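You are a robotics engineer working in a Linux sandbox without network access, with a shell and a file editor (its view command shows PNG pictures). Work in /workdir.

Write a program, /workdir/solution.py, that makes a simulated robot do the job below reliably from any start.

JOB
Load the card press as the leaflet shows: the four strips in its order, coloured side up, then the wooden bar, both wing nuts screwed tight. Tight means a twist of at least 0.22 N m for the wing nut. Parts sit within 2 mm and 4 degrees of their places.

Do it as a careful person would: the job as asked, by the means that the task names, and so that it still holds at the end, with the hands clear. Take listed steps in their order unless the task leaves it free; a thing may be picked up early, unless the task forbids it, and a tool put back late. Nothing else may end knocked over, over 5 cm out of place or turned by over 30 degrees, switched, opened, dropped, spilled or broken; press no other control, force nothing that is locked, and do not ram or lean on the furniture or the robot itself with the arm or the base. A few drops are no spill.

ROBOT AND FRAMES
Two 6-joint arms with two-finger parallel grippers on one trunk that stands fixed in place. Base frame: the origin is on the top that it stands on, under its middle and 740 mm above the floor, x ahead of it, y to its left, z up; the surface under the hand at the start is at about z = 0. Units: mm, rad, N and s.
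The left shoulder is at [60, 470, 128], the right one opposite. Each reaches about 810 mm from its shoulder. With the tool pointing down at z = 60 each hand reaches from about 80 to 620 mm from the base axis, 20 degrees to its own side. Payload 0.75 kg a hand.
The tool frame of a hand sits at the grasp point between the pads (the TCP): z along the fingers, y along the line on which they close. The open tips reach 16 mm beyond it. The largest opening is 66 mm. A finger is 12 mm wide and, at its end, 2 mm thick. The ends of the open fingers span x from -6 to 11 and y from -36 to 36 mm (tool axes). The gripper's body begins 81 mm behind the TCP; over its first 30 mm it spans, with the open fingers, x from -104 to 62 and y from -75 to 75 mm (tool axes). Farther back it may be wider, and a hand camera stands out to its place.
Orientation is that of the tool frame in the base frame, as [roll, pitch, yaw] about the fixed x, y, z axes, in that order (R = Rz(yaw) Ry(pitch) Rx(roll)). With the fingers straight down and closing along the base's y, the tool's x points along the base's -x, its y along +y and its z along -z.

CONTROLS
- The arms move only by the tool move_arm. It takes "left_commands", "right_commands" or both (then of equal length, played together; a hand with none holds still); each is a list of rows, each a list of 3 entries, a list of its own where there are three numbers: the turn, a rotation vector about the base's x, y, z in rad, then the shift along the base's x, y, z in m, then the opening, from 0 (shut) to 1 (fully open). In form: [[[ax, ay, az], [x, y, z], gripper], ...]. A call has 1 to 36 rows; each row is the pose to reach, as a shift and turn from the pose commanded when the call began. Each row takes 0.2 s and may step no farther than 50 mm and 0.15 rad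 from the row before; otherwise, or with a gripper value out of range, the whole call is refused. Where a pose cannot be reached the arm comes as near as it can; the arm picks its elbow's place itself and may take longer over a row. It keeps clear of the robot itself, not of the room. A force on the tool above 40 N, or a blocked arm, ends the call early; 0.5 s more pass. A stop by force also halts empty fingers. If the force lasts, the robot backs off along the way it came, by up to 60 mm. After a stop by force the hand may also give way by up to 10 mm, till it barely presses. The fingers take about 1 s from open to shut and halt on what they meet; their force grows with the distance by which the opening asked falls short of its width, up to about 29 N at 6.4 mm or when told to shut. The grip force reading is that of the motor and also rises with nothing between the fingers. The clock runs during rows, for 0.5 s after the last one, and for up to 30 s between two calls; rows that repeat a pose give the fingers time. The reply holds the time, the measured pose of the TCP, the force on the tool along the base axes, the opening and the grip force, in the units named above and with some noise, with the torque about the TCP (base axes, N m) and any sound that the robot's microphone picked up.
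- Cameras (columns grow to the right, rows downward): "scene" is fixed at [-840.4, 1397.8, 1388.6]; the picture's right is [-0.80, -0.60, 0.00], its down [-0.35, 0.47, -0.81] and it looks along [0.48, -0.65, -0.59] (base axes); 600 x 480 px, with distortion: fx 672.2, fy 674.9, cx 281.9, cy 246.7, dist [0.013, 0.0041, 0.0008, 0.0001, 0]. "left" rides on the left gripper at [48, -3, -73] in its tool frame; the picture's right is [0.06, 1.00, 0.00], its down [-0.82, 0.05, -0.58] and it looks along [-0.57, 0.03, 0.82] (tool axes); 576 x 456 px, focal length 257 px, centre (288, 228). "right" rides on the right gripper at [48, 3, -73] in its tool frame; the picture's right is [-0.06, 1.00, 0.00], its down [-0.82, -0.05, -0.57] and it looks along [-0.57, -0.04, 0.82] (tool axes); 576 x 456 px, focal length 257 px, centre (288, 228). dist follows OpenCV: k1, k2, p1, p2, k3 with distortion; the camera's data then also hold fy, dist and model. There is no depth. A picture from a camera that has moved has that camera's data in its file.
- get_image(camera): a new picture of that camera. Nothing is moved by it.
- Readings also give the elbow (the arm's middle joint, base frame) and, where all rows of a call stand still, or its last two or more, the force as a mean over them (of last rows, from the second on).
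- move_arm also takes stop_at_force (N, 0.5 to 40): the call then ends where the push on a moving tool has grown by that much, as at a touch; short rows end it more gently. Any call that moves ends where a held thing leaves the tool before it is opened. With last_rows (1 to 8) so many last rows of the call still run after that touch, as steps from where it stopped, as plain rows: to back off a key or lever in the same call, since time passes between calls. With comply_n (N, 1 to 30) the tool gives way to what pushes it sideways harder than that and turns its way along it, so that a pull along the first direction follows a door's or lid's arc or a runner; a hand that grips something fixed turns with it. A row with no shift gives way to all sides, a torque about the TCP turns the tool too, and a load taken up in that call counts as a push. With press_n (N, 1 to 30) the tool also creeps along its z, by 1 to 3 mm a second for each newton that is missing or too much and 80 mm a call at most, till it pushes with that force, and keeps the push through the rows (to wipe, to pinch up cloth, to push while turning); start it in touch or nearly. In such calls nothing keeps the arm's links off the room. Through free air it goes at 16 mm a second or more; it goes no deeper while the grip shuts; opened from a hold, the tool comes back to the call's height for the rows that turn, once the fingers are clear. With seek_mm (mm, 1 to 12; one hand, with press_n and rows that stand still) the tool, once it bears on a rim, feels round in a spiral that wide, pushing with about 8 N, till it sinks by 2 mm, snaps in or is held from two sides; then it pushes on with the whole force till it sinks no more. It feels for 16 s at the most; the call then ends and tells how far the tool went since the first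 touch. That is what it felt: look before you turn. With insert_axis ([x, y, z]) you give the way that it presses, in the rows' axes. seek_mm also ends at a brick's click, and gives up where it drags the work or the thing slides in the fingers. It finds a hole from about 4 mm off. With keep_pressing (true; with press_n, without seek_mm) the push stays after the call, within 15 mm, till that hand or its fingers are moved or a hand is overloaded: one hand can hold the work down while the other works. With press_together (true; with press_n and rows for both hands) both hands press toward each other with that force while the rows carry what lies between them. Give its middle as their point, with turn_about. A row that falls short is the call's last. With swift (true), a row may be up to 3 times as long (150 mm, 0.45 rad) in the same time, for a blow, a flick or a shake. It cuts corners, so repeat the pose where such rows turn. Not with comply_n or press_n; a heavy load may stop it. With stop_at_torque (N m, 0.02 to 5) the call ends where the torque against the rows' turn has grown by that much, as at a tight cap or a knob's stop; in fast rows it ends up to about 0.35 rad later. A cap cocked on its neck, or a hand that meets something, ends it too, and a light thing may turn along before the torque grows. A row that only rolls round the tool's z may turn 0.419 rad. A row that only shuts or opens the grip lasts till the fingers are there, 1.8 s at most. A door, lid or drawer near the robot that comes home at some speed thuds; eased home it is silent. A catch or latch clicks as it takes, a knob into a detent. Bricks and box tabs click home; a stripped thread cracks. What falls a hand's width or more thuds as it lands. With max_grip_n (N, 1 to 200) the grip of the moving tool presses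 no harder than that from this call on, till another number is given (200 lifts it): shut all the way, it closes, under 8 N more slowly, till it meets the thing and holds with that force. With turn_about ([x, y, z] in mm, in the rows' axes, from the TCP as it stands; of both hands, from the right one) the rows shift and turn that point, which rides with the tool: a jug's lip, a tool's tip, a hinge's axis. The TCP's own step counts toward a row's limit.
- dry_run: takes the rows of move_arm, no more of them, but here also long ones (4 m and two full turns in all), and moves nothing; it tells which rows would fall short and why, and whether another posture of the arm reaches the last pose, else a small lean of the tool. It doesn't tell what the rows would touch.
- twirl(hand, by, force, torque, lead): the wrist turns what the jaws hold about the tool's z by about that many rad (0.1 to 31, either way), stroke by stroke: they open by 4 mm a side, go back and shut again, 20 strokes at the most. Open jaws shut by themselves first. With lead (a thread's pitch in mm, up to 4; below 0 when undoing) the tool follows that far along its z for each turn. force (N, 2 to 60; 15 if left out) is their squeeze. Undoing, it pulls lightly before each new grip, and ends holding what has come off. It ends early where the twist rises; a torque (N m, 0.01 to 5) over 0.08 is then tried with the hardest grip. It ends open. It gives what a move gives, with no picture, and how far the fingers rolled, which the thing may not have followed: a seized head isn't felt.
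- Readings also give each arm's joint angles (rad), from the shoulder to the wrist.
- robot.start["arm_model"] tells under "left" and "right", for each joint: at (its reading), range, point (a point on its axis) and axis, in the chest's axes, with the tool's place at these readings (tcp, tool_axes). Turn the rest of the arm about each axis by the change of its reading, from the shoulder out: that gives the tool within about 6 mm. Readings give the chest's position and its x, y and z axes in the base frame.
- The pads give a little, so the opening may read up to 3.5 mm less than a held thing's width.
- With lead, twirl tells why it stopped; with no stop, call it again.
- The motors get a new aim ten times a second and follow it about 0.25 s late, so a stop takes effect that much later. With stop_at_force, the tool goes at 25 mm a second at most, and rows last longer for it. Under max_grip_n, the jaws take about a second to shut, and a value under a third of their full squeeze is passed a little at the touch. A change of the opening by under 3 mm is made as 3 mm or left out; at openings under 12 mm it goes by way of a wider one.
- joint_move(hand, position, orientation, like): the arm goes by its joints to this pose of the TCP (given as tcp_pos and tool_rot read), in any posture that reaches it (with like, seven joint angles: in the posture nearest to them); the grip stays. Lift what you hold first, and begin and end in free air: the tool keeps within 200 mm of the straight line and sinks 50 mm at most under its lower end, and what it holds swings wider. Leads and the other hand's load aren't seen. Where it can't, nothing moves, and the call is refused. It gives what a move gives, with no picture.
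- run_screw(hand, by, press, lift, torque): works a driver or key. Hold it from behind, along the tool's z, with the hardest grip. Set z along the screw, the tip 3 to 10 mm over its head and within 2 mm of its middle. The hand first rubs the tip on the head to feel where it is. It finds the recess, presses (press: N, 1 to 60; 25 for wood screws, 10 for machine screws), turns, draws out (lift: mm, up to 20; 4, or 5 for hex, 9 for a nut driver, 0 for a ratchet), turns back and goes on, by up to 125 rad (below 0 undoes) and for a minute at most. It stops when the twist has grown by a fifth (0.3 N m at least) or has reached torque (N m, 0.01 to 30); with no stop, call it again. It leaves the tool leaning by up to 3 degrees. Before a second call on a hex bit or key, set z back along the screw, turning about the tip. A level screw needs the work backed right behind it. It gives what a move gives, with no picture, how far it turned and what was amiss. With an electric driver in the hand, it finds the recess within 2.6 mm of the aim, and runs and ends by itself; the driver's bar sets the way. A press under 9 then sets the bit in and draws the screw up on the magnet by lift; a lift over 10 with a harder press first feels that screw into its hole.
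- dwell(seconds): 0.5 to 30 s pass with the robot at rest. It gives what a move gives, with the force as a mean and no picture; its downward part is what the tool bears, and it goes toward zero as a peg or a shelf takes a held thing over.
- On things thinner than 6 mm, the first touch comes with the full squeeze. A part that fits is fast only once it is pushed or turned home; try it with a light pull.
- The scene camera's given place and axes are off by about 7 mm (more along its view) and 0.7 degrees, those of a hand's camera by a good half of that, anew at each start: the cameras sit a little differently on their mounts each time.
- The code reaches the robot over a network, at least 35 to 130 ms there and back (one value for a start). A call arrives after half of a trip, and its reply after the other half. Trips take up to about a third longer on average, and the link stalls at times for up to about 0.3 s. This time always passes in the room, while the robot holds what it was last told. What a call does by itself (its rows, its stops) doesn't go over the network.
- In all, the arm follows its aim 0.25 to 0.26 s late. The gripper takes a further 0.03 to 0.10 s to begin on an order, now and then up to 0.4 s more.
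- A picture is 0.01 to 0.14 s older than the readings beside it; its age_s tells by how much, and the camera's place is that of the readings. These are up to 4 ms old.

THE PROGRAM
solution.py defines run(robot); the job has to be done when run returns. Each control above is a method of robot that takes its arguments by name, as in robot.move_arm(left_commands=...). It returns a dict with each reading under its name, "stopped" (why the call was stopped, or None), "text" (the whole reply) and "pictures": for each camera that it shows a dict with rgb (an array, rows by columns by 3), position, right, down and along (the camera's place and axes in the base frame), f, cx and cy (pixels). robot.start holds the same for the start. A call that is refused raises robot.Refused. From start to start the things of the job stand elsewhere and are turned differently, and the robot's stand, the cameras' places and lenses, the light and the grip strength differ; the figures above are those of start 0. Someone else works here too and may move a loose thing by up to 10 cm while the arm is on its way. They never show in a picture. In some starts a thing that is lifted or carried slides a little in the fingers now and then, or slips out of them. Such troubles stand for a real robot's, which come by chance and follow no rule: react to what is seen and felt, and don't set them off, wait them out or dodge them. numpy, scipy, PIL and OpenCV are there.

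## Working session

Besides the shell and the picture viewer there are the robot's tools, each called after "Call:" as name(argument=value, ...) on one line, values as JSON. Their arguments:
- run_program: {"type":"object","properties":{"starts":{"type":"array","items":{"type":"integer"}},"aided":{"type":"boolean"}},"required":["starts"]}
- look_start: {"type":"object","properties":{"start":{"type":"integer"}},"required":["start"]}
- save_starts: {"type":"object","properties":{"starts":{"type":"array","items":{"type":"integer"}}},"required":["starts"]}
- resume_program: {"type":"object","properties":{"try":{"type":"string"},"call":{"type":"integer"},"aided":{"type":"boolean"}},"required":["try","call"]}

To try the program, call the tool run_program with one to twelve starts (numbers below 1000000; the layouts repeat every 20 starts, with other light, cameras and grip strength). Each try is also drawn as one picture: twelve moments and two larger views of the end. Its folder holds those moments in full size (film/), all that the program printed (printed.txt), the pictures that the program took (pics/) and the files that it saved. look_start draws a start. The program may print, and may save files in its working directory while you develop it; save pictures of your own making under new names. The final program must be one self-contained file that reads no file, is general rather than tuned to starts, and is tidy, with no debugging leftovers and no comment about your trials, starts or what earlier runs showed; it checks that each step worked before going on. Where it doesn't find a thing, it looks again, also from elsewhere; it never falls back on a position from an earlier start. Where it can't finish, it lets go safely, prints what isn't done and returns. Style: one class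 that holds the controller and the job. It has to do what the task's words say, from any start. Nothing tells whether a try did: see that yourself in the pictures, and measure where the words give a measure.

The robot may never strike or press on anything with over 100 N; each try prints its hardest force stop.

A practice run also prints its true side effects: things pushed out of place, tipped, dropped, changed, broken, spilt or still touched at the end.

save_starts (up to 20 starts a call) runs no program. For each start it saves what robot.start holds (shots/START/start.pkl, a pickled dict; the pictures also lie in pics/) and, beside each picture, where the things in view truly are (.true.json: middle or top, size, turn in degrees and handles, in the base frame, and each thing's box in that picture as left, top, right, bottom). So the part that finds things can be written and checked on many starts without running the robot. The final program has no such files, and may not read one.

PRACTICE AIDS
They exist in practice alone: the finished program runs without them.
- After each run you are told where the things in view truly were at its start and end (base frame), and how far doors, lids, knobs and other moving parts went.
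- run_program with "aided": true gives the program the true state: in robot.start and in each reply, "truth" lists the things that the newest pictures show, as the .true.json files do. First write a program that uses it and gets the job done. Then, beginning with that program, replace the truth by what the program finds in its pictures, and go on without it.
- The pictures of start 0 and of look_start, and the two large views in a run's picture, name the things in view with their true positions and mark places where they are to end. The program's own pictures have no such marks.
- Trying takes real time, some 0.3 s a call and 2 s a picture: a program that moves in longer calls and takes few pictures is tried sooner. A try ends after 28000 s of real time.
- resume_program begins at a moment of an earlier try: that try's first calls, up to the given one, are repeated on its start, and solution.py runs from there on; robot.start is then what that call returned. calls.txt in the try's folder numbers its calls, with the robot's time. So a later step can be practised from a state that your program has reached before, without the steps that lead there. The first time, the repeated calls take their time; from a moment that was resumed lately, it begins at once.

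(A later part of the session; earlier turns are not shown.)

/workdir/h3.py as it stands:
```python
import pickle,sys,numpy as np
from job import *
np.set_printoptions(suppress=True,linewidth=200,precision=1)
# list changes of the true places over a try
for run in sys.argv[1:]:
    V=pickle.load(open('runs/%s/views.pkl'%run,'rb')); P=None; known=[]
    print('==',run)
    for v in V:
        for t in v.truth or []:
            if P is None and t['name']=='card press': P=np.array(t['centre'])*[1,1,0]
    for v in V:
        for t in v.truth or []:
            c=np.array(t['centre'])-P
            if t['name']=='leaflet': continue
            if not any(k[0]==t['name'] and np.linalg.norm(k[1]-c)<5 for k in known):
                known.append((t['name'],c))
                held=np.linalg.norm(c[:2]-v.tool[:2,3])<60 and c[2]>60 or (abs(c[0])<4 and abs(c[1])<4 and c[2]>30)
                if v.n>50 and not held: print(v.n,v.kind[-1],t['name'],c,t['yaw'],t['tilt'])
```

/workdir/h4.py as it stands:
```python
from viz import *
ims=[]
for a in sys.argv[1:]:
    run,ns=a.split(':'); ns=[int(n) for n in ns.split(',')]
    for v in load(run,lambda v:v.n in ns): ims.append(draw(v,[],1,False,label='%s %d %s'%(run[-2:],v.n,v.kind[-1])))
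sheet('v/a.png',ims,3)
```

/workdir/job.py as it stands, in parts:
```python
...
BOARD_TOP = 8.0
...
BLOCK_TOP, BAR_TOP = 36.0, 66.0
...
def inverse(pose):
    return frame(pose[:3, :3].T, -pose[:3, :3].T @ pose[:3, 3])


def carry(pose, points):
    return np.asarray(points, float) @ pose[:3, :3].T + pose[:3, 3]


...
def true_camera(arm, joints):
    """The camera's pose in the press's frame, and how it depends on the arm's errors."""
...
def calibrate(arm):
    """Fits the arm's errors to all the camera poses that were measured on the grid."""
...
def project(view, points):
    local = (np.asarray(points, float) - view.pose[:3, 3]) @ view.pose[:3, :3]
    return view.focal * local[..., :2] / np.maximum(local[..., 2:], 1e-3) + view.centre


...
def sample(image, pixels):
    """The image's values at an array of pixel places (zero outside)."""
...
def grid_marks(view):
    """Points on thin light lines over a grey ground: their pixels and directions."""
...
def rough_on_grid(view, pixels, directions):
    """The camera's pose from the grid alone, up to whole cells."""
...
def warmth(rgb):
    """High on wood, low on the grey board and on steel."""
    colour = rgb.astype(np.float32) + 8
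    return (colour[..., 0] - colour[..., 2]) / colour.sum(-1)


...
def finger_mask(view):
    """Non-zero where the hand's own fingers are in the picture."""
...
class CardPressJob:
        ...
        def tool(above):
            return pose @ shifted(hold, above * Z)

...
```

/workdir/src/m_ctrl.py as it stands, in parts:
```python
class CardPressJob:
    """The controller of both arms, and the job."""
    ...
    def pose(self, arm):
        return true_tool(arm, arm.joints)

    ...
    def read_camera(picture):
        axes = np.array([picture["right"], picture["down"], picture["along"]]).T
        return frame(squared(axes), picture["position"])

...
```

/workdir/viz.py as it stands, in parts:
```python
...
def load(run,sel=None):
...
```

Call:
run_program(starts=[47,48,49,50,51,52,53,54,55,56], aided=true)

```text
start 47: the program ran to its end; ended at 1261 s after 524 calls; force stops 0; side effects: none; picture: runs/038_start47/film.png
truly, at the start (base frame, mm): card strip middle [324.0, -245.0, 20.0], turned -90.0 degrees; card strip middle [414.0, 235.0, 20.0], turned -90.0 degrees; card strip middle [324.0, 235.0, 20.0], turned -90.0 degrees; card strip middle [414.0, -245.0, 20.0], turned -90.0 degrees; press bar middle [200.0, 235.0, 17.0], turned -56.0 degrees; wing nut middle [211.0, -173.0, 16.0], turned 36.0 degrees; wing nut middle [99.0, -285.0, 8.0], turned 35.0 degrees; card press middle [339.0, -5.0, 43.0], turned -90.0 degrees; press board middle [319.0, -5.0, 9.0], turned -90.0 degrees; leaflet middle [595.0, -29.0, 133.0], turned -89.0 degrees
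truly, at the end (base frame, mm): card strip middle [339.0, -4.0, 37.0], turned -90.0 degrees; card strip middle [338.0, -4.0, 40.0], turned -90.0 degrees; card strip middle [338.0, -4.0, 43.0], turned -90.0 degrees; card strip middle [339.0, -4.0, 46.0], turned -90.0 degrees; press bar middle [339.0, -4.0, 57.0], turned -90.0 degrees; wing nut middle [339.0, -84.0, 76.0], turned -30.0 degrees; wing nut middle [339.0, 76.0, 76.0], turned 177.0 degrees
Trying again: the wing nut is not in the fingers
Done: red, white, blue, black, the bar and both wing nuts.

start 48: the program ran to its end; ended at 1204 s after 484 calls; force stops 0; side effects: none; picture: runs/038_start48/film.png
truly, at the start (base frame, mm): card strip middle [224.0, -245.0, 20.0], turned -90.0 degrees; card strip middle [314.0, 235.0, 20.0], turned -90.0 degrees; card strip middle [224.0, 235.0, 20.0], turned -90.0 degrees; card strip middle [314.0, -245.0, 20.0], turned -90.0 degrees; press bar middle [57.0, 215.0, 16.0], turned -152.0 degrees; wing nut middle [72.0, -219.0, 16.0], turned -13.0 degrees; wing nut middle [61.0, -307.0, 10.0], turned -45.0 degrees; leaflet middle [493.0, 14.0, 133.0], turned -88.0 degrees; card press middle [239.0, -5.0, 43.0], turned -90.0 degrees; press board middle [219.0, -5.0, 9.0], turned -90.0 degrees
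truly, at the end (base frame, mm): card strip middle [238.0, -4.0, 37.0], turned -90.0 degrees; card strip middle [238.0, -4.0, 40.0], turned -90.0 degrees; card strip middle [238.0, -5.0, 43.0], turned -90.0 degrees; card strip middle [238.0, -4.0, 46.0], turned -90.0 degrees; press bar middle [239.0, -4.0, 57.0], turned -90.0 degrees; wing nut middle [239.0, -84.0, 76.0], turned 1.0 degrees; wing nut middle [239.0, 76.0, 76.0], turned 43.0 degrees
Done: red, white, blue, black, the bar and both wing nuts.

start 49: the program ran to its end; ended at 1152 s after 463 calls; force stops 0; side effects: none; picture: runs/038_start49/film.png
truly, at the start (base frame, mm): card strip middle [324.0, -245.0, 20.0], turned -90.0 degrees; card strip middle [414.0, 235.0, 20.0], turned -90.0 degrees; card strip middle [324.0, 235.0, 20.0], turned -90.0 degrees; card strip middle [414.0, -245.0, 20.0], turned -90.0 degrees; press bar middle [151.0, 253.0, 16.0], turned 179.0 degrees; wing nut middle [216.0, -255.0, 16.0], turned -173.0 degrees; wing nut middle [203.0, -345.0, 16.0], turned -151.0 degrees; card press middle [339.0, -5.0, 43.0], turned -90.0 degrees; press board middle [319.0, -5.0, 9.0], turned -90.0 degrees; leaflet middle [589.0, -5.0, 133.0], turned -90.0 degrees
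truly, at the end (base frame, mm): card strip middle [339.0, -4.0, 37.0], turned -90.0 degrees; card strip middle [340.0, -4.0, 40.0], turned -90.0 degrees; card strip middle [340.0, -4.0, 43.0], turned -90.0 degrees; card strip middle [339.0, -4.0, 46.0], turned -90.0 degrees; press bar middle [339.0, -6.0, 57.0], turned 90.0 degrees; wing nut middle [339.0, -85.0, 76.0], turned -26.0 degrees; wing nut middle [339.0, 75.0, 76.0], turned -120.0 degrees
Done: red, white, blue, black, the bar and both wing nuts.

start 50: the program ran to its end; ended at 1161 s after 490 calls; force stops 0; side effects: none; picture: runs/038_start50/film.png
truly, at the start (base frame, mm): card strip middle [224.0, -245.0, 20.0], turned -90.0 degrees; card strip middle [314.0, 235.0, 20.0], turned -90.0 degrees; card strip middle [224.0, 235.0, 20.0], turned -90.0 degrees; card strip middle [314.0, -245.0, 20.0], turned -90.0 degrees; press bar middle [119.0, 253.0, 17.0], turned -79.0 degrees; wing nut middle [81.0, 122.0, 16.0], turned -2.0 degrees; wing nut middle [156.0, -368.0, 8.0], turned -166.0 degrees; card press middle [239.0, -5.0, 43.0], turned -90.0 degrees; press board middle [219.0, -5.0, 9.0], turned -90.0 degrees; leaflet middle [491.0, -2.0, 133.0], turned -91.0 degrees
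truly, at the end (base frame, mm): card strip middle [239.0, -4.0, 37.0], turned -90.0 degrees; card strip middle [239.0, -4.0, 40.0], turned -90.0 degrees; card strip middle [239.0, -4.0, 43.0], turned -90.0 degrees; card strip middle [239.0, -5.0, 46.0], turned -90.0 degrees; press bar middle [240.0, -4.0, 57.0], turned -90.0 degrees; wing nut middle [239.0, -85.0, 76.0], turned -179.0 degrees; wing nut middle [239.0, 75.0, 76.0], turned 48.0 degrees
Done: red, white, blue, black, the bar and both wing nuts.

start 51: the program ran to its end; ended at 1169 s after 486 calls; force stops 0; side effects: none; picture: runs/038_start51/film.png
truly, at the start (base frame, mm): card strip middle [374.0, -195.0, 20.0], turned -90.0 degrees; card strip middle [464.0, 285.0, 20.0], turned -90.0 degrees; card strip middle [374.0, 285.0, 20.0], turned -90.0 degrees; card strip middle [464.0, -195.0, 20.0], turned -90.0 degrees; press bar middle [235.0, 309.0, 17.0], turned -74.0 degrees; wing nut middle [248.0, -189.0, 16.0], turned 144.0 degrees; wing nut middle [206.0, -327.0, 8.0], turned -170.0 degrees; card press middle [389.0, 45.0, 43.0], turned -90.0 degrees; press board middle [369.0, 45.0, 9.0], turned -90.0 degrees; leaflet middle [641.0, 55.0, 133.0], turned -88.0 degrees
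truly, at the end (base frame, mm): card strip middle [388.0, 45.0, 37.0], turned -90.0 degrees; card strip middle [388.0, 45.0, 40.0], turned -90.0 degrees; card strip middle [388.0, 46.0, 43.0], turned -90.0 degrees; card strip middle [389.0, 46.0, 46.0], turned -90.0 degrees; press bar middle [389.0, 46.0, 57.0], turned -90.0 degrees; wing nut middle [389.0, -34.0, 76.0], turned -29.0 degrees; wing nut middle [389.0, 126.0, 76.0], turned -126.0 degrees
Done: red, white, blue, black, the bar and both wing nuts.

start 52: the program ran to its end; ended at 1141 s after 467 calls; force stops 0; side effects: none; picture: runs/038_start52/film.png
truly, at the start (base frame, mm): card strip middle [324.0, -245.0, 20.0], turned -90.0 degrees; card strip middle [414.0, 235.0, 20.0], turned -90.0 degrees; card strip middle [324.0, 235.0, 20.0], turned -90.0 degrees; card strip middle [414.0, -245.0, 20.0], turned -90.0 degrees; press bar middle [158.0, 207.0, 16.0], turned 29.0 degrees; wing nut middle [196.0, -138.0, 16.0], turned -71.0 degrees; wing nut middle [249.0, -331.0, 16.0], turned 150.0 degrees; card press middle [339.0, -5.0, 43.0], turned -90.0 degrees; press board middle [319.0, -5.0, 9.0], turned -90.0 degrees; leaflet middle [589.0, -17.0, 133.0], turned -91.0 degrees
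truly, at the end (base frame, mm): card strip middle [339.0, -4.0, 37.0], turned -90.0 degrees; card strip middle [339.0, -5.0, 40.0], turned -90.0 degrees; card strip middle [338.0, -5.0, 43.0], turned -90.0 degrees; card strip middle [339.0, -3.0, 46.0], turned -90.0 degrees; press bar middle [339.0, -5.0, 57.0], turned 90.0 degrees; wing nut middle [339.0, -84.0, 76.0], turned -14.0 degrees; wing nut middle [339.0, 76.0, 76.0], turned -116.0 degrees
Done: red, white, blue, black, the bar and both wing nuts.

start 53: the program ran to its end; ended at 1191 s after 498 calls; force stops 0; side effects: none; picture: runs/038_start53/film.png
truly, at the start (base frame, mm): card strip middle [324.0, -145.0, 20.0], turned -90.0 degrees; card strip middle [414.0, 335.0, 20.0], turned -90.0 degrees; card strip middle [324.0, 335.0, 20.0], turned -90.0 degrees; card strip middle [414.0, -145.0, 20.0], turned -90.0 degrees; press bar middle [141.0, 278.0, 15.0], turned 8.0 degrees; wing nut middle [180.0, -80.0, 16.0], turned 151.0 degrees; wing nut middle [195.0, -251.0, 16.0], turned 62.0 degrees; card press middle [339.0, 95.0, 43.0], turned -90.0 degrees; press board middle [319.0, 95.0, 9.0], turned -90.0 degrees; leaflet middle [591.0, 101.0, 133.0], turned -88.0 degrees
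truly, at the end (base frame, mm): card strip middle [339.0, 95.0, 37.0], turned -90.0 degrees; card strip middle [340.0, 96.0, 40.0], turned -90.0 degrees; card strip middle [340.0, 95.0, 43.0], turned -90.0 degrees; card strip middle [340.0, 96.0, 46.0], turned -90.0 degrees; press bar middle [340.0, 96.0, 57.0], turned -90.0 degrees; wing nut middle [339.0, 16.0, 76.0], turned -20.0 degrees; wing nut middle [339.0, 176.0, 76.0], turned -113.0 degrees; card press middle [339.0, 96.0, 43.0], turned -90.0 degrees; press board middle [319.0, 95.0, 9.0], turned -90.0 degrees
Trying again: something is in the right hand's way
Done: red, white, blue, black, the bar and both wing nuts.

start 54: the program ran to its end; ended at 1367 s after 575 calls; force stops 0; side effects: none; picture: runs/038_start54/film.png
truly, at the start (base frame, mm): card strip middle [324.0, -195.0, 20.0], turned -90.0 degrees; card strip middle [414.0, 285.0, 20.0], turned -90.0 degrees; card strip middle [324.0, 285.0, 20.0], turned -90.0 degrees; card strip middle [414.0, -195.0, 20.0], turned -90.0 degrees; press bar middle [200.0, 289.0, 17.0], turned -66.0 degrees; wing nut middle [180.0, -112.0, 16.0], turned 122.0 degrees; wing nut middle [233.0, -330.0, 8.0], turned 139.0 degrees; card press middle [339.0, 45.0, 43.0], turned -90.0 degrees; press board middle [319.0, 45.0, 9.0], turned -90.0 degrees; leaflet middle [584.0, 22.0, 133.0], turned -90.0 degrees
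truly, at the end (base frame, mm): card strip middle [339.0, 46.0, 37.0], turned -90.0 degrees; card strip middle [339.0, 46.0, 40.0], turned -90.0 degrees; card strip middle [338.0, 46.0, 43.0], turned -90.0 degrees; card strip middle [340.0, 46.0, 46.0], turned -90.0 degrees; press bar middle [339.0, 46.0, 57.0], turned -90.0 degrees; wing nut middle [339.0, -34.0, 76.0], turned 173.0 degrees; wing nut middle [339.0, 126.0, 76.0], turned -116.0 degrees
Done: red, white, blue, black, the bar and both wing nuts.

start 55: the program ran to its end; ended at 2088 s after 846 calls; force stops 0; side effects: none; picture: runs/038_start55/film.png
truly, at the start (base frame, mm): card strip middle [224.0, -245.0, 20.0], turned -90.0 degrees; card strip middle [314.0, 235.0, 20.0], turned -90.0 degrees; card strip middle [224.0, 235.0, 20.0], turned -90.0 degrees; card strip middle [314.0, -245.0, 20.0], turned -90.0 degrees; press bar middle [139.0, 235.0, 17.0], turned -90.0 degrees; wing nut middle [143.0, -5.0, 16.0], turned -79.0 degrees; wing nut middle [92.0, -276.0, 16.0], turned -3.0 degrees; leaflet middle [489.0, -5.0, 133.0], turned -90.0 degrees; card press middle [239.0, -5.0, 43.0], turned -90.0 degrees; press board middle [219.0, -5.0, 9.0], turned -90.0 degrees
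truly, at the end (base frame, mm): card strip middle [240.0, 19.0, 37.0], turned -90.0 degrees; card strip middle [242.0, 18.0, 40.0], turned -90.0 degrees; card strip middle [242.0, 18.0, 43.0], turned -90.0 degrees; card strip middle [240.0, 18.0, 46.0], turned -90.0 degrees; press bar middle [241.0, 18.0, 57.0], turned -90.0 degrees; wing nut middle [241.0, -62.0, 76.0], turned -1.0 degrees; wing nut middle [160.0, -83.0, 18.0], turned 125.0 degrees
Trying again: the right hand was stopped in row 5 (right hand): the held thing left the tool; the commanded pose is now the measured one
Trying again: the right hand was stopped in row 4 (right hand): the held thing left the tool; the commanded pose is now the measured one
Trying again: the right hand was stopped in row 15 (right hand): the held thing left the tool; the commanded pose is now the measured one
Trying again: the wing nut is not where it was seen
Trying again: the wing nut is not where it was seen
Trying again: the wing nut would not go onto its stud
Trying again: the wing nut would not go onto its stud
Gave up, as the wing nut would not go onto its stud. Not done: the left wing nut.

start 56: the program ran to its end; ended at 1402 s after 592 calls; force stops 0; side effects: none; picture: runs/038_start56/film.png
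truly, at the start (base frame, mm): card strip middle [224.0, -245.0, 20.0], turned -90.0 degrees; card strip middle [314.0, 235.0, 20.0], turned -90.0 degrees; card strip middle [224.0, 235.0, 20.0], turned -90.0 degrees; card strip middle [314.0, -245.0, 20.0], turned -90.0 degrees; press bar middle [71.0, 252.0, 17.0], turned -34.0 degrees; wing nut middle [110.0, -202.0, 16.0], turned -44.0 degrees; wing nut middle [73.0, -316.0, 16.0], turned 0.0 degrees; leaflet middle [487.0, -6.0, 133.0], turned -88.0 degrees; card press middle [239.0, -5.0, 43.0], turned -90.0 degrees; press board middle [219.0, -5.0, 9.0], turned -90.0 degrees
truly, at the end (base frame, mm): card strip middle [239.0, -5.0, 37.0], turned -90.0 degrees; card strip middle [240.0, -5.0, 40.0], turned -90.0 degrees; card strip middle [240.0, -5.0, 43.0], turned -90.0 degrees; card strip middle [240.0, -5.0, 46.0], turned -90.0 degrees; press bar middle [240.0, -4.0, 57.0], turned -90.0 degrees; wing nut middle [239.0, -85.0, 76.0], turned 9.0 degrees; wing nut middle [239.0, 75.0, 76.0], turned -154.0 degrees
Trying again: the right hand was stopped in row 4 (right hand): the held thing left the tool; the commanded pose is now the measured one
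Done: red, white, blue, black, the bar and both wing nuts.
```

```bash
cd /workdir; python3 h3.py 038_start55 | cut -c1-200 | head -50; grep -v "settle\|  roll 0.04\|  roll 4.[01]\|holes\|feel\|boss" runs/038_start55/dev.txt | awk '{n=substr($1,2,length($1)-2)+0; if(n>=180&&n<=720)print}' | cut -c1-175
```

```text
== 038_start55
234 close_views wing nut [-143. -109.   18.] -158.0 0
354 nut_on_stud wing nut [-149. -280.   14.] 4.0 120
383 nut_on_stud wing nut [-135. -281.   14.] 25.0 120
439 nut_on_stud wing nut [  43. -218.   14.] 63.0 120
503 close_views wing nut [-138.  -71.   18.] 153.0 0
510 pinch wing nut [-78. -84.  18.] 155.0 0
551 close_views card strip [ 0.  8. 37.] -90.0 0
551 close_views card strip [ 2.  7. 43.] -90.0 0
551 close_views press bar [ 1.  7. 57.] -90.0 0
551 close_views wing nut [  1. -72.  76.] 3.0 0
551 close_views wing nut [-78. -77.  18.] 155.0 0
551 close_views press board [-19.   7.   9.] -90.0 0
551 close_views card press [ 1.  8. 43.] -90.0 0
593 close_views card strip [ 1. 14. 37.] -90.0 0
593 close_views card strip [ 3. 13. 43.] -90.0 0
593 close_views press bar [ 2. 13. 57.] -90.0 0
593 close_views wing nut [  2. -66.  76.] 2.0 0
593 close_views wing nut [-77. -72.  18.] 155.0 0
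593 close_views press board [-19.  13.   9.] -90.0 0
593 close_views card press [ 2. 14. 43.] -90.0 0
613 close_views card strip [ 3. 18. 40.] -90.0 0
613 close_views card strip [ 1. 18. 46.] -90.0 0
696 close_views card strip [ 1. 24. 37.] -90.0 0
696 close_views card strip [ 3. 23. 43.] -90.0 0
696 close_views press bar [ 2. 22. 57.] -90.0 0
696 close_views wing nut [  2. -57.  76.] 0.0 0
696 close_views press board [-18.  22.   9.] -90.0 0
696 close_views card press [ 2. 23. 43.] -90.0 0
[198] sightings ['1.29 [-96.  -4.]', '1.12 [-145. -270.]', '0.39 [-128. -356.]', '0.38 [-25. 132.]', '0.36 [ -20. -130.]', '0.30 [-160. -346.]']
[206]  fit_nut 0.79 [-95.7  -2.8  16.3] yaw -168 tilt 88 roll -15 span -79 truth [-96.  -3.  16.] yaw -79 tilt 90 z [2.0, 29.0]
[208] plan [-140. -105.    8.] 120.0 1.1s
[212]  recheck 0.80 [-0.2  0.4 -0.5]
[220] pinch right miss [-0.3  1.   0.1] [ 0.1 -0.  -0.2] F [-0.8  1.3 -0.6] open 8.7 16.5 
[225] set_down miss [-0.4 -0.1  0.8] [0.1 0.1 0.1] F [ 0.5 -0.2  0.3] open 8.7 16.5 
[236]  fit_nut 0.60 [-142.7 -109.    18.1] yaw -16 tilt 0 roll -51 span -158 truth [-143. -109.   18.] yaw -158 tilt 0 z [8.0, 28.0]
[241]  recheck 0.79 [ 2.7  1.  -0.6]
[245] pinch right miss [ 0.4  0.4 -0. ] [ 0.2 -0.1  0.1] F [0.1 0.3 1.5] open 15.1 23.7 
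[245] mark start_nut t= 538.3
[253]   roll 4.80 wound 2.39 T [ 0.   -0.05  0.07] F [-1.8 -2.5  0.1] at [  0.3 -81.2  90. ] 14.8
[256] started [  0.77 -80.42  73.83] F [-0.6 -0.4  1.2]
[256] mark screw t= 575.8
[261]  on_stud 0.58 [ -0.1 -80.6  72.8] [ -0.1 -80.6  82.8] yaw 139 tilt 0 roll 63 span 112 truth [  0. -80.  82.] yaw 112 tilt 0 z [72.0, 93.0]
[265]   roll 2.91 wound 2.04 T [-0.06 -0.01  0.09] F [-0.1 -0.3  1.5] at [  0.8 -81.4  89.9] 23.2
[305] TEXT ['stopped in row 30 (right hand): the torque grew by the amount asked; the commanded pose is now the measured one']
[321]  on_stud 0.55 [ -0.3 -79.8  65.7] [ -0.3 -79.8  75.7] yaw -72 tilt 0 roll -15 span 4 truth [  0. -80.  76.] yaw 4 tilt 0 z [66.0, 86.0]
[321] mark fasten left t= None
[327]  on_stud 0.07 [ 2.8 78.3 73.3] [ 1.5 79.3 83.2] yaw 142 tilt 9 roll -65 span 167 truth [  0. -80.  76.] yaw 4 tilt 0 z [66.0, 86.0]
[336]  fit_nut 0.79 [-144.4 -270.8   16.4] yaw -92 tilt 88 roll -18 span -3 truth [-144. -271.   16.] yaw -3 tilt 90 z [2.0, 29.0]
[338] not allowed right hand would fall short: row 5, 6, 7, 8, 9, 10, 11 (row 5: the arm would meet the robot's body; short by 22.0 mm and 0.07 rad; no clear posture reaches t
[339] not allowed right hand would fall short: row 7, 8, 9, 10, 11 (row 7: the arm would meet the robot's body; short by 29.0 mm and 0.0 rad; no clear posture reaches the last
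[340] plan [-140.  -70.    8.] 60.0 2.6s
[343]  recheck 0.66 [-0.4 -0.2  0.1]
[348] pinch right miss [-0.1 -0.5  0.5] [-0.2 -0.   0.2] F [-0.2 -0.3  0.6] open 8.7 16.3 
[349] TEXT ['stopped in row 5 (right hand): the held thing left the tool; the commanded pose is now the measured one']
[349] TROUBLE the right hand was stopped in row 5 (right hand): the held thing left the tool; the commanded pose is now the measured one
[350] mark fasten left t= 799.4
[356]  on_stud 0.07 [ 2.6 77.5 73.5] [ 1.3 78.8 83.3] yaw 137 tilt 11 roll -47 span 1 truth [  0. -80.  76.] yaw 4 tilt 0 z [66.0, 86.0]
[366]  fit_nut 0.74 [-149.1 -280.1   14.8] yaw -85 tilt 120 roll 3 span 3 truth [-149. -280.   14.] yaw 4 tilt 120 z [2.0, 26.0]
[368] plan [-115.  -35.    8.] 105.0 4.0s
[371]  recheck 0.72 [ 0.7  0.2 -1.3]
[376] pinch right miss [-0.2  0.6  0.4] [ 0.3 -0.  -0.1] F [ 0.1 -0.8 -0.5] open 9.5 19.4 
[378] TEXT ['heard: thud', 'stopped in row 4 (right hand): the held thing left the tool; the commanded pose is now the measured one']
[378] TROUBLE the right hand was stopped in row 4 (right hand): the held thing left the tool; the commanded pose is now the measured one
[379] mark fasten left t= 855.1
[385]  on_stud 0.08 [ 0.7 78.6 76.3] [ 0.1 79.5 86.2] yaw 127 tilt 6 roll -74 span 143 truth [  0. -80.  76.] yaw 4 tilt 0 z [66.0, 86.0]
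[395]  fit_nut 0.30 [-157.1 -278.6   14.4] yaw -129 tilt 120 roll 0 span -39 truth [-135. -281.   14.] yaw 25 tilt 120 z [2.0, 26.0]
[413] sightings ['1.11 [-136. -282.]', '0.46 [ -14. -122.]', '0.41 [-130. -356.]', '0.31 [-24. 125.]']
[421]  fit_nut 0.75 [-135.  -281.2   14.9] yaw -65 tilt 114 roll -3 span 26 truth [-135. -281.   14.] yaw 25 tilt 120 z [2.0, 26.0]
[423] not allowed right hand would fall short: row 5, 6, 7, 8, 9, 10, 11 (row 5: the arm would meet the robot's body; short by 21.0 mm and 0.052 rad; no clear posture reaches 
[424] not allowed right hand would fall short: row 7, 8, 9, 10, 11 (row 7: the arm would meet the robot's body; short by 29.0 mm and 0.0 rad; no clear posture reaches the last
[425] plan [-140.  -70.    8.] 60.0 2.6s
[428]  recheck 0.64 [-0.  -0.6  0.6]
[432] pinch right miss [0.2 0.3 0.9] [ 0.   0.1 -0.4] F [-0.1 -1.   2.7] open 8.7 15.8 
[434] TEXT ['stopped in row 15 (right hand): the held thing left the tool; the commanded pose is now the measured one']
[434] TROUBLE the right hand was stopped in row 15 (right hand): the held thing left the tool; the commanded pose is now the measured one
[435] mark fasten left t= 960.1
[441]  on_stud 0.09 [ 2.3 77.5 73. ] [ 0.9 78.4 82.9] yaw 149 tilt 9 roll -62 span 177 truth [  0. -80.  76.] yaw 4 tilt 0 z [66.0, 86.0]
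[451]  fit_nut 0.09 [-140.6 -288.3   18.9] yaw -177 tilt 101 roll 26 span -92 truth [  43. -218.   14.] yaw 63 tilt 120 z [2.0, 26.0]
[469] sightings ['1.07 [  43. -218.]', '0.49 [-42. 349.]', '0.41 [  -2. -128.]', '0.37 [-130. -356.]', '0.34 [-25. 130.]', '0.32 [-174. -347.]']
[477]  fit_nut 0.66 [  43.2 -218.1   14.5] yaw -26 tilt 119 roll -1 span 64 truth [  43. -218.   14.] yaw 63 tilt 120 z [2.0, 26.0]
[479] not allowed right hand would fall short: row 5, 6, 7, 8, 9, 10, 11 (row 5: the arm would meet the robot's body; short by 16.0 mm and 0.035 rad; no clear posture reaches 
[480] not allowed right hand would fall short: row 9, 10, 11, 12, 13 (row 9: the arm would meet the robot's body; short by 28.0 mm and 0.0 rad; no clear posture reaches the la
[481] plan [-140.  -70.    8.] 60.0 2.2s
[484]  recheck 0.70 [ 0.  -0.4  1.1]
[489] pinch right miss [-0.1  0.4 -0.3] [ 0. -0.  0.] F [-0.2 -0.3 -0.3] open 8.7 16.1 
[494] set_down miss [-0.8  1.1  0.7] [ 0.1 -0.   0.3] F [-0.2 -0.4 -0.5] open 8.7 15.6 
[505]  fit_nut 0.55 [-137.7  -70.9   18.1] yaw -155 tilt 1 roll 38 span 153 truth [-138.  -71.   18.] yaw 153 tilt 0 z [8.0, 28.0]
[510]  recheck 0.02 [-0.5 -0.7 -0. ]
[510] TROUBLE the wing nut is not where it was seen
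[512] mark fasten left t= 1115.4
[516]  on_stud 0.07 [ 0.8 78.5 76.4] [ 0.1 78.7 86.4] yaw 167 tilt 4 roll 31 span 107 truth [  0. -80.  76.] yaw 4 tilt 0 z [66.0, 86.0]
[525]  fit_nut 0.10 [-140.8  -69.6   16.5] yaw -180 tilt 96 roll 19 span -92 truth [-78. -84.  18.] yaw 155 tilt 0 z [8.0, 28.0]
[543] sightings ['0.97 [-78. -86.]', '0.51 [-44. 349.]', '0.39 [   0. -126.]', '0.38 [-130. -356.]', '0.33 [-160. -346.]', '0.32 [-26. 129.]']
[551]  fit_nut 0.33 [-78.8 -83.4  19.3] yaw 123 tilt 10 roll -66 span 148 truth [-78. -77.  18.] yaw 155 tilt 0 z [8.0, 28.0]
[585] sightings ['1.18 [-78. -78.]', '1.15 [-21.  89.]', '1.03 [31. 97.]', '0.83 [-33. 117.]', '0.82 [  29. -104.]', '0.79 [ 29. 122.]', '0.76 [ 66. 180.]', '0.75 [200.  65.]'
[593]  fit_nut 0.38 [-77.8 -76.6  19.1] yaw 120 tilt 9 roll -60 span 150 truth [-77. -72.  18.] yaw 155 tilt 0 z [8.0, 28.0]
[598]  recheck 0.25 [-0.8  0.4 -0.6]
[598] TROUBLE the wing nut is not where it was seen
[600] mark fasten left t= 1316.3
[604]  on_stud 0.10 [ 1.7 78.6 63.1] [ 0.  79.3 73. ] yaw 157 tilt 11 roll 13 span 80 truth [  2. -66.  76.] yaw 1 tilt 0 z [66.0, 86.0]
[613]  fit_nut 0.42 [-76.7 -71.6  18.2] yaw -177 tilt 1 roll 62 span 155 truth [-77. -68.  18.] yaw 155 tilt 0 z [8.0, 28.0]
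[618]  recheck 0.29 [ 2.7 -1.   0.2]
[627] pinch left miss [ 0.7 -0.5 -0.7] [-0.2 -0.2  0. ] F [ 0.  -0.7  0.7] open 15.1 24.3 
[627] mark start_nut t= 1376.2
[635]   roll 4.80 wound 2.38 T [0.04 0.01 0.01] F [ 1.9 -2.3  0. ] at [ 0.8 78.6 87.2] 15.1
[645]   roll 4.80 wound 2.38 T [-0.05 -0.02  0.07] F [ 1.3 -2.9  0.1] at [ 1.2 79.  87.9] 14.8
[655]   roll 4.80 wound 2.38 T [ 0.05 -0.02  0.03] F [ 2.2 -2.4  0.2] at [ 1.9 79.3 88.2] 14.8
[664]   roll 4.80 wound 2.38 T [ 0.04 -0.01  0.08] F [ 1.3 -2.2 -0.5] at [ 2.  79.8 87.9] 14.8
[673]   roll 4.80 wound 2.38 T [0.03 0.   0.06] F [ 0.5 -2.   0.5] at [ 0.7 78.8 88.5] 14.6
[674] TROUBLE the wing nut would not go onto its stud
[681] mark fasten left t= 1571.1
[687]  on_stud 0.08 [ 2.1 79.3 64.7] [ 0.8 80.  74.6] yaw 151 tilt 9 roll 26 span 86 truth [  2. -62.  76.] yaw 0 tilt 0 z [66.0, 86.0]
[696]  fit_nut 0.40 [-79.3 -73.3  18.7] yaw 149 tilt 6 roll 79 span 138 truth [-79. -69.  18.] yaw 139 tilt 0 z [8.0, 28.0]
[701]  recheck 0.29 [ 1.6 -0.2 -0. ]
[707] pinch left miss [0.5 1.  0.7] [ 0.1 -0.1 -0.1] F [-0.6  2.8  0.6] open 15.1 23.9 
[707] mark start_nut t= 1624.3
[715]   roll 4.80 wound 2.37 T [0.03 0.04 0.04] F [ 1.3 -2.9 -0.4] at [ 1.7 77.4 88.6] 15.1
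```

```bash
cd /workdir; cat h5.py h6.py | head -40; python3 h6.py 038_start55 543 552 left | cut -c1-220; python3 h4.py 038_start55:549,551,591,593,598,613
```

```text
import pickle,sys
V=pickle.load(open('runs/%s/views.pkl'%sys.argv[1],'rb'))
print([(v.n,v.kind[-1]) for v in V if int(sys.argv[2])<=v.n<=int(sys.argv[3])])
import pickle,sys,numpy as np
L=pickle.load(open('runs/%s/log.pkl'%sys.argv[1],'rb')); arm=sys.argv[4]
for n,name,kw,r in L:
    if int(sys.argv[2])<=n<=int(sys.argv[3]):
        rows=kw.get(arm+'_commands',[])
        print(n,name,len(rows),r.get(arm+'_tcp_pos'),r.get(arm+'_wrist_force'),r.get(arm+'_opening'),r.get(arm+'_gripper_force'),r.get('time_s'),(r.get('stopped') or '')[:70], [l[:150] for l in r['text'].split('\n') if 'sound' in l or 'heard' in l or 'reach' in l])
543 get_image 0 None None None None None  []
544 move_arm 14 [281.6, 465.9, 225.0] [-0.1, -0.5, -1.6] 66.1 0.0 1181.7  []
545 dry_run 0 None None None None None  ['every row is in reach']
546 dry_run 0 None None None None None  ['every row is in reach']
547 move_arm 0 [282.0, 466.0, 226.0] [0.9, 0.3, -0.2] 66.1 0.1 1186.4  []
548 move_arm 0 [282.1, 466.0, 226.2] [0.9, -1.0, -0.6] 66.1 0.1 1187.8  []
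549 get_image 0 None None None None None  []
550 move_arm 0 [282.3, 466.1, 226.5] [-1.0, 0.0, -1.4] 66.1 0.0 1190.8  []
551 get_image 0 None None None None None  []
552 move_arm 0 [282.4, 466.0, 226.6] [0.3, -0.6, -0.6] 66.1 0.1 1193.2  []
```

View /workdir/v/a.png

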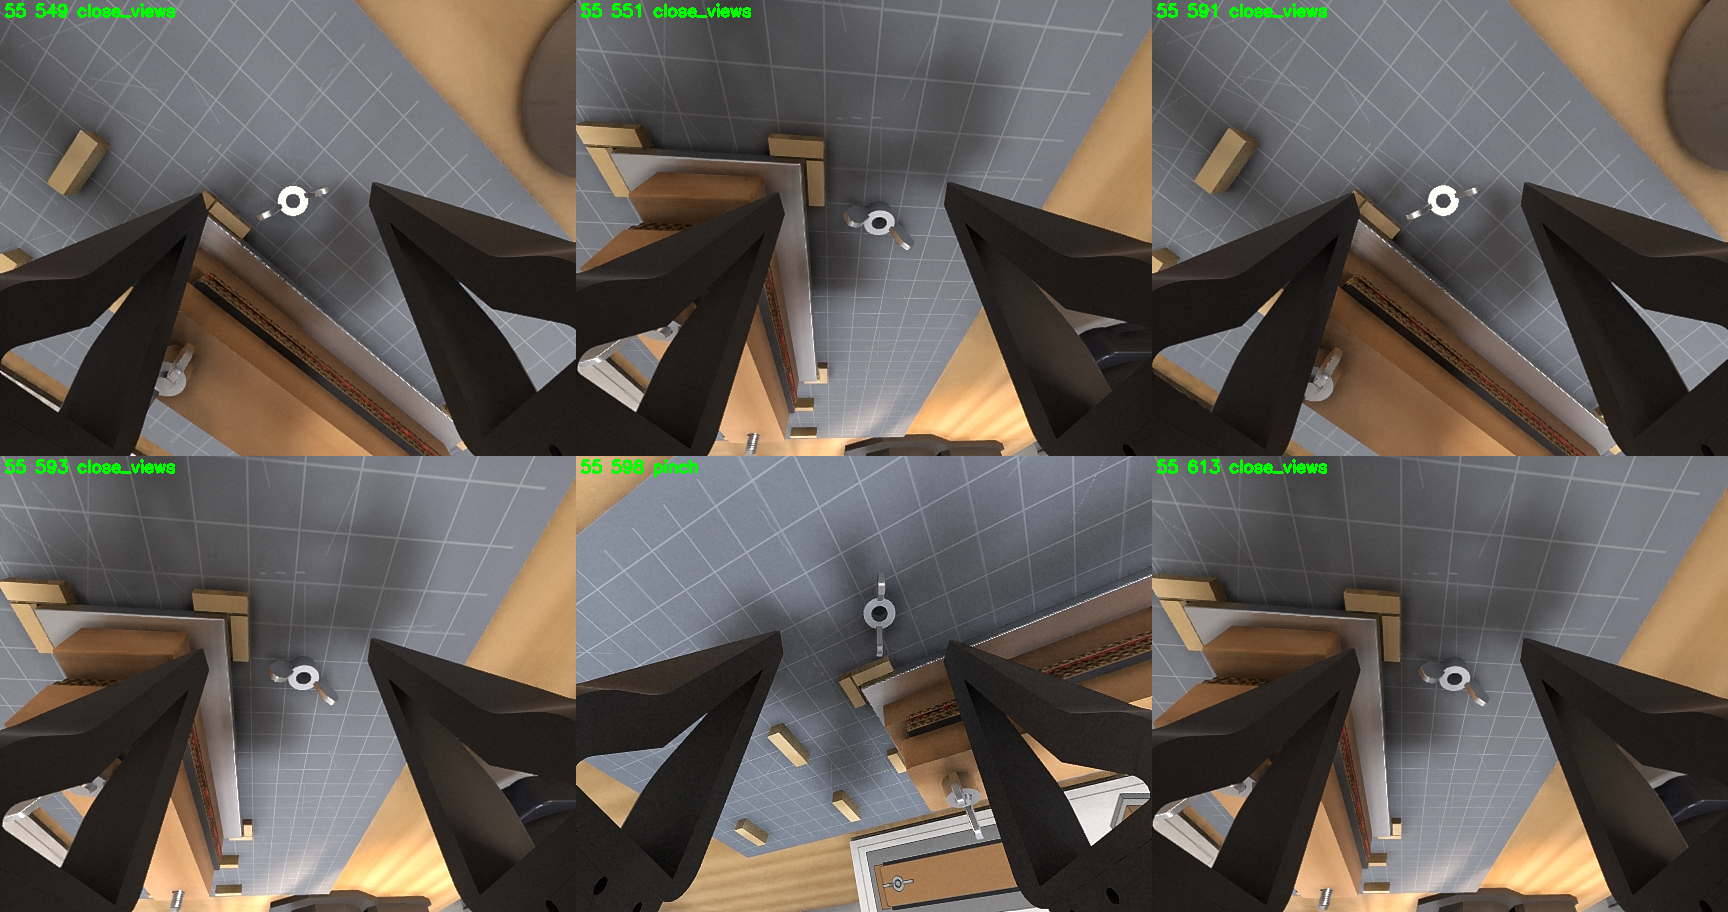

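```bash
cd /workdir; cat > k16.py <<'E'
from job import *
import pickle,glob,re
np.set_printoptions(suppress=True,linewidth=200,precision=1)
for d in sorted(glob.glob('runs/038*')+glob.glob('runs/036*')):
    f=max(glob.glob(d+'/state_*.pkl'),key=lambda f:int(re.findall(r'\d+',f)[-1]))
    S=pickle.load(open(f,'rb')); out=[]
    for arm in S['arms']:
        F=arm.fixes; arm.errors=arm.guess.copy(); inn=[]
        for k in range(1,len(F)):
            arm.fixes=F[:k]; calibrate(arm)
            if k>=9:
                cam=true_camera(arm,F[k][0])[0]; M=F[k][1]@inverse(cam)
                # miss of the board's point under the line of sight
                spot=cam[:3,3]+cam[:3,2]*min((BOARD_TOP-cam[2,3])/min(cam[2,2],-1e-3),250)
                inn.append(np.linalg.norm((carry(M,spot)-spot)[:2]))
        out.append(np.sort(inn)[::-1][:6])
    print(d[5:],*out)
E
python3 k16.py; cat runs/038_start55/pics/$(ls runs/038_start55/pics | grep json | sort -n | sed -n 5p)
```

```text
036_start37 [1.  0.6 0.5 0.5 0.5 0.4] [0.6 0.6 0.6 0.5 0.5 0.4]
038_start47 [0.9 0.6 0.5 0.5 0.5 0.4] [0.6 0.4 0.4 0.4 0.4 0.3]
038_start48 [0.4 0.4 0.4 0.4 0.3 0.3] [0.7 0.5 0.4 0.4 0.4 0.4]
038_start49 [0.8 0.7 0.5 0.5 0.5 0.5] [0.5 0.4 0.3 0.3 0.3 0.3]
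038_start50 [0.4 0.4 0.4 0.3 0.3 0.3] [0.5 0.5 0.4 0.3 0.3 0.3]
038_start51 [1.  0.5 0.4 0.4 0.3 0.3] [1.3 0.7 0.7 0.5 0.5 0.4]
038_start52 [0.5 0.5 0.5 0.4 0.4 0.4] [0.7 0.6 0.5 0.5 0.4 0.4]
038_start53 [0.7 0.5 0.4 0.3 0.3 0.3] [1.4 1.2 1.1 1.1 1.  0.8]
038_start54 [1.2 0.7 0.5 0.4 0.4 0.4] [1.  0.6 0.4 0.4 0.4 0.4]
038_start55 [7.2 7.2 7.1 7.1 7.1 7. ] [7.4 7.4 7.3 7.3 7.2 7.2]
038_start56 [0.4 0.3 0.3 0.3 0.3 0.3] [0.6 0.5 0.5 0.4 0.4 0.3]
{"position": [162.4, 114.2, 232.6], "right": [0.3075, 0.9516, -0.0015], "down": [0.8305, -0.2675, 0.4885], "along": [0.4645, -0.1515, -0.8725], "f": 256.9, "cx": 288.0, "cy": 228.0, "age_s": 0.043}
```

```bash
cd /workdir; cat > k17.py <<'E'
from viz import *
import glob,json,os
def scores_of(view,mode):
    sides = [(side, end) for side in (-1, 1) for end in (-1, 1)]
    pairs = [([side * 20, end * y, BLOCK_TOP], [side * 33, end * y, 16]) for side, end in sides for y in (10, 30, 50, 70)] if mode==0 else []
    pairs += [([side * 10, end * 103, BLOCK_TOP], [side * 10, end * 120, BLOCK_TOP]) for side, end in sides]
    pairs += [([side * 45, end * y, 18], [side * 60, end * y, 18]) for side, end in sides for y in (98, 110)]
    pairs += [([side * x, end * 120, 18], [side * x, end * 133, 18]) for side, end in sides for x in (31, 43)]
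    cells = np.array([(x, y, 0) for x in range(-200, 200, 20) for y in range(-300, 320, 20)])
    pixels = project(view, cells[:, None, None] + np.array(pairs))
    values = sample(cv2.GaussianBlur(warmth(view.rgb), (0, 0), 1), pixels)
    seen = sample(1 - view.fingers, pixels).all(2)
    scores = ((np.clip((values[..., 0] - values[..., 1]) / 0.07, -1, 1) * seen).sum(1) / np.maximum(seen.sum(1), 0.7 * len(pairs)))
    k=np.flatnonzero((cells==0).all(1))[0]
    return scores[k],np.delete(scores,k).max()
for run in sys.argv[1:]:
    for v in load(run,lambda v:v.kind[-1]=='<genexpr>' and (v.n<24 or 'sweep' in v.kind)):
        if np.linalg.norm(v.tool[:2,3])<200: print(run,v.n,v.tool[:3,3].round(),'%.2f %.2f'%scores_of(v,0),'| %.2f %.2f'%scores_of(v,1))
E
python3 k17.py 038_start55 | head -40; python3 h6.py 038_start55 1 8 left | cut -c1-100
```

```text
038_start55 7 [-38. 108. 158.] 0.57 0.56 | 0.71 0.51
038_start55 9 [-17. 100. 153.] 0.99 0.65 | 0.97 0.51
038_start55 11 [ -0. 107. 136.] 0.93 0.56 | 0.87 0.36
038_start55 17 [-129.   63.  223.] 0.65 0.58 | 0.71 0.45
038_start55 182 [ 11. -72. 186.] 0.71 0.50 | 0.77 0.60
038_start55 192 [  9.  71. 194.] 0.75 0.52 | 0.81 0.57
038_start55 398 [  6. -71. 193.] 0.68 0.45 | 0.79 0.43
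038_start55 407 [ 11.  71. 192.] 0.83 0.48 | 0.95 0.61
038_start55 454 [  7. -71. 193.] 0.69 0.46 | 0.79 0.45
038_start55 463 [ 11.  71. 191.] 0.83 0.49 | 0.97 0.61
038_start55 528 [  6. -71. 194.] 0.68 0.45 | 0.79 0.42
038_start55 537 [ 11.  70. 191.] 0.80 0.49 | 0.91 0.61
038_start55 554 [-127.  -62.  221.] 0.47 0.52 | 0.43 0.51
038_start55 560 [ -38. -113.  162.] 0.40 0.61 | 0.63 0.44
038_start55 562 [-19. -99. 155.] 0.50 0.40 | 0.73 0.49
038_start55 564 [  -1. -107.  138.] 0.92 0.54 | 0.89 0.37
038_start55 571 [-129.   61.  221.] 0.61 0.57 | 0.68 0.46
038_start55 577 [-38. 111. 160.] 0.40 0.58 | 0.53 0.55
038_start55 579 [-18.  99. 152.] 0.45 0.63 | 0.60 0.52
038_start55 581 [  0. 106. 136.] 0.65 0.79 | 0.38 0.63
1 joint_move 0 [328.0, 128.8, 223.6] [1.2, -2.0, 1.0] 66.1 0.1 0.8  []
2 move_arm 0 [327.9, 128.9, 223.4] [2.1, -0.3, 1.2] 66.1 0.0 3.8  []
3 joint_move 0 [327.4, 129.6, 223.5] [-0.6, 0.0, -0.8] 66.1 0.1 4.5  []
4 move_arm 4 [291.1, 103.1, 212.8] [-0.7, 1.4, -0.9] 66.1 0.0 5.9  []
5 get_image 0 None None None None None  []
6 move_arm 5 [200.7, 102.1, 155.4] [0.9, -4.0, 0.8] 66.1 0.2 7.7  []
7 get_image 0 None None None None None  []
8 move_arm 8 [218.4, 93.5, 151.1] [0.2, -0.9, 0.6] 66.1 0.0 10.2  []
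```

```bash
cd /workdir; cat > k18.py <<'E'
from viz import *
import glob,json,os,re
def scores_of(view,mode):
    sides = [(side, end) for side in (-1, 1) for end in (-1, 1)]
    pairs = [([side * 20, end * y, BLOCK_TOP], [side * 33, end * y, 16]) for side, end in sides for y in (10, 30, 50, 70)] if mode==0 else []
    pairs += [([side * 10, end * 103, BLOCK_TOP], [side * 10, end * 120, BLOCK_TOP]) for side, end in sides]
    pairs += [([side * 45, end * y, 18], [side * 60, end * y, 18]) for side, end in sides for y in (98, 110)]
    pairs += [([side * x, end * 120, 18], [side * x, end * 133, 18]) for side, end in sides for x in (31, 43)]
    if mode==2: pairs += [([side * 45, end * 104, 18], [side * 45, end * 80, 18]) for side, end in sides]+[([side * 33, end * 120, 18], [side * 14, end * 120, 18]) for side, end in sides]
    cells = np.array([(x, y, 0) for x in range(100, 560, 20) for y in range(-300, 320, 20)])
    pixels = project(view, cells[:, None, None] + np.array(pairs))
    values = sample(cv2.GaussianBlur(warmth(view.rgb), (0, 0), 1), pixels)
    seen = sample(1 - view.fingers, pixels).all(2)
    scores = ((np.clip((values[..., 0] - values[..., 1]) / 0.07, -1, 1) * seen).sum(1) / np.maximum(seen.sum(1), 0.7 * len(pairs)))
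    o=np.argsort(scores)[::-1]
    return cells[o[0]],scores[o[0]],scores[o[1]]
R=[]
for d in sorted(glob.glob('runs/038*')+glob.glob('runs/033*')+glob.glob('runs/035*')):
    S=pickle.load(open(max(glob.glob(d+'/state_*.pkl'),key=lambda f:int(re.findall(r'\d+',f)[-1])),'rb'))
    F=sorted([f for f in glob.glob(d+'/pics/*.json') if not os.path.basename(f).startswith('000') and 'true' not in f],key=lambda f:int(os.path.basename(f).split('_')[0]))
    f=[f for f in F if 'left' in f][0]; j=json.load(open(f))
    v=SimpleNamespace(rgb=cv2.imread(f[:-4]+'png')[...,::-1].copy(),focal=j['f'],centre=np.array([j['cx'],j['cy']])-.5,pose=CardPressJob.read_camera(j),opening=66)
    v.tool=v.pose@inverse(S['arms'][0].mount); v.fingers=finger_mask(v)
    v.pose=rough_on_grid(v,*grid_marks(v))
    r=[scores_of(v,m) for m in range(3)]
    print(d[5:],S['P'][:2],*['%s %.2f %.2f |'%(c[:2],a,b) for c,a,b in r])
E
python3 k18.py
```

```text
033_start36 [239.  -5.] [240   0] 1.00 0.67 | [240   0] 0.79 0.45 | [240   0] 0.71 0.38 |
033_start37 [339.  95.] [340 100] 1.00 0.62 | [340 100] 0.93 0.57 | [340 100] 0.92 0.49 |
033_start38 [339.  -5.] [320 -20] 0.83 0.51 | [320 -20] 1.00 0.53 | [320 -20] 0.97 0.39 |
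033_start39 [339. -55.] [340 -60] 0.67 0.41 | [340 -60] 0.93 0.53 | [340 -60] 0.92 0.38 |
033_start40 [339.  -5.] [340 -20] 0.83 0.53 | [340 -20] 1.00 0.62 | [340 -20] 0.97 0.53 |
033_start41 [389.  45.] [400  40] 0.64 0.63 | [400  40] 0.71 0.34 | [400  40] 0.71 0.32 |
033_start42 [339.  95.] [340 100] 1.00 0.71 | [340 100] 0.79 0.45 | [340 100] 0.77 0.38 |
033_start43 [339.  -5.] [340 -20] 0.76 0.46 | [340 -20] 0.93 0.51 | [340 -20] 0.92 0.40 |
033_start44 [389.  45.] [380  40] 0.65 0.51 | [380  40] 0.71 0.53 | [380  40] 0.71 0.40 |
033_start45 [339.  -5.] [340   0] 0.93 0.51 | [340   0] 0.93 0.44 | [340   0] 0.86 0.43 |
035_start37 [339.  95.] [340 100] 1.00 0.67 | [340 100] 0.93 0.57 | [340 100] 0.92 0.49 |
035_start39 [339. -55.] [340 -60] 0.71 0.42 | [340 -60] 0.93 0.54 | [340 -60] 0.92 0.38 |
035_start41 [389.  45.] [400  40] 0.66 0.62 | [400  40] 0.71 0.35 | [400  40] 0.71 0.32 |
035_start45 [339.  -5.] [340   0] 0.94 0.51 | [340   0] 0.93 0.44 | [340   0] 0.86 0.44 |
038_start47 [339.  -5.] [320 -20] 0.78 0.43 | [320 -20] 1.00 0.40 | [320 -20] 0.97 0.41 |
038_start48 [239.  -5.] [240   0] 1.00 0.66 | [240   0] 0.86 0.46 | [240   0] 0.77 0.49 |
038_start49 [339.  -5.] [320 -20] 0.98 0.48 | [320 -20] 1.00 0.50 | [320 -20] 0.92 0.31 |
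038_start50 [239.  -5.] [240   0] 1.00 0.54 | [240   0] 1.00 0.48 | [240   0] 0.87 0.44 |
038_start51 [389.  45.] [380  40] 0.70 0.49 | [380  40] 0.71 0.31 | [380  40] 0.77 0.31 |
038_start52 [339.  -5.] [340   0] 1.00 0.60 | [340   0] 1.00 0.41 | [340   0] 0.92 0.34 |
038_start53 [339.  95.] [340 100] 1.00 0.70 | [340 100] 0.86 0.53 | [340 100] 0.87 0.43 |
038_start54 [339.  45.] [340  40] 1.00 0.60 | [340  40] 1.00 0.52 | [340  40] 0.99 0.42 |
038_start55 [239.  -5.] [240   0] 1.00 0.56 | [240   0] 1.00 0.51 | [240   0] 0.86 0.44 |
038_start56 [239.  -5.] [240   0] 1.00 0.69 | [240   0] 0.79 0.44 | [240   0] 0.71 0.42 |
```

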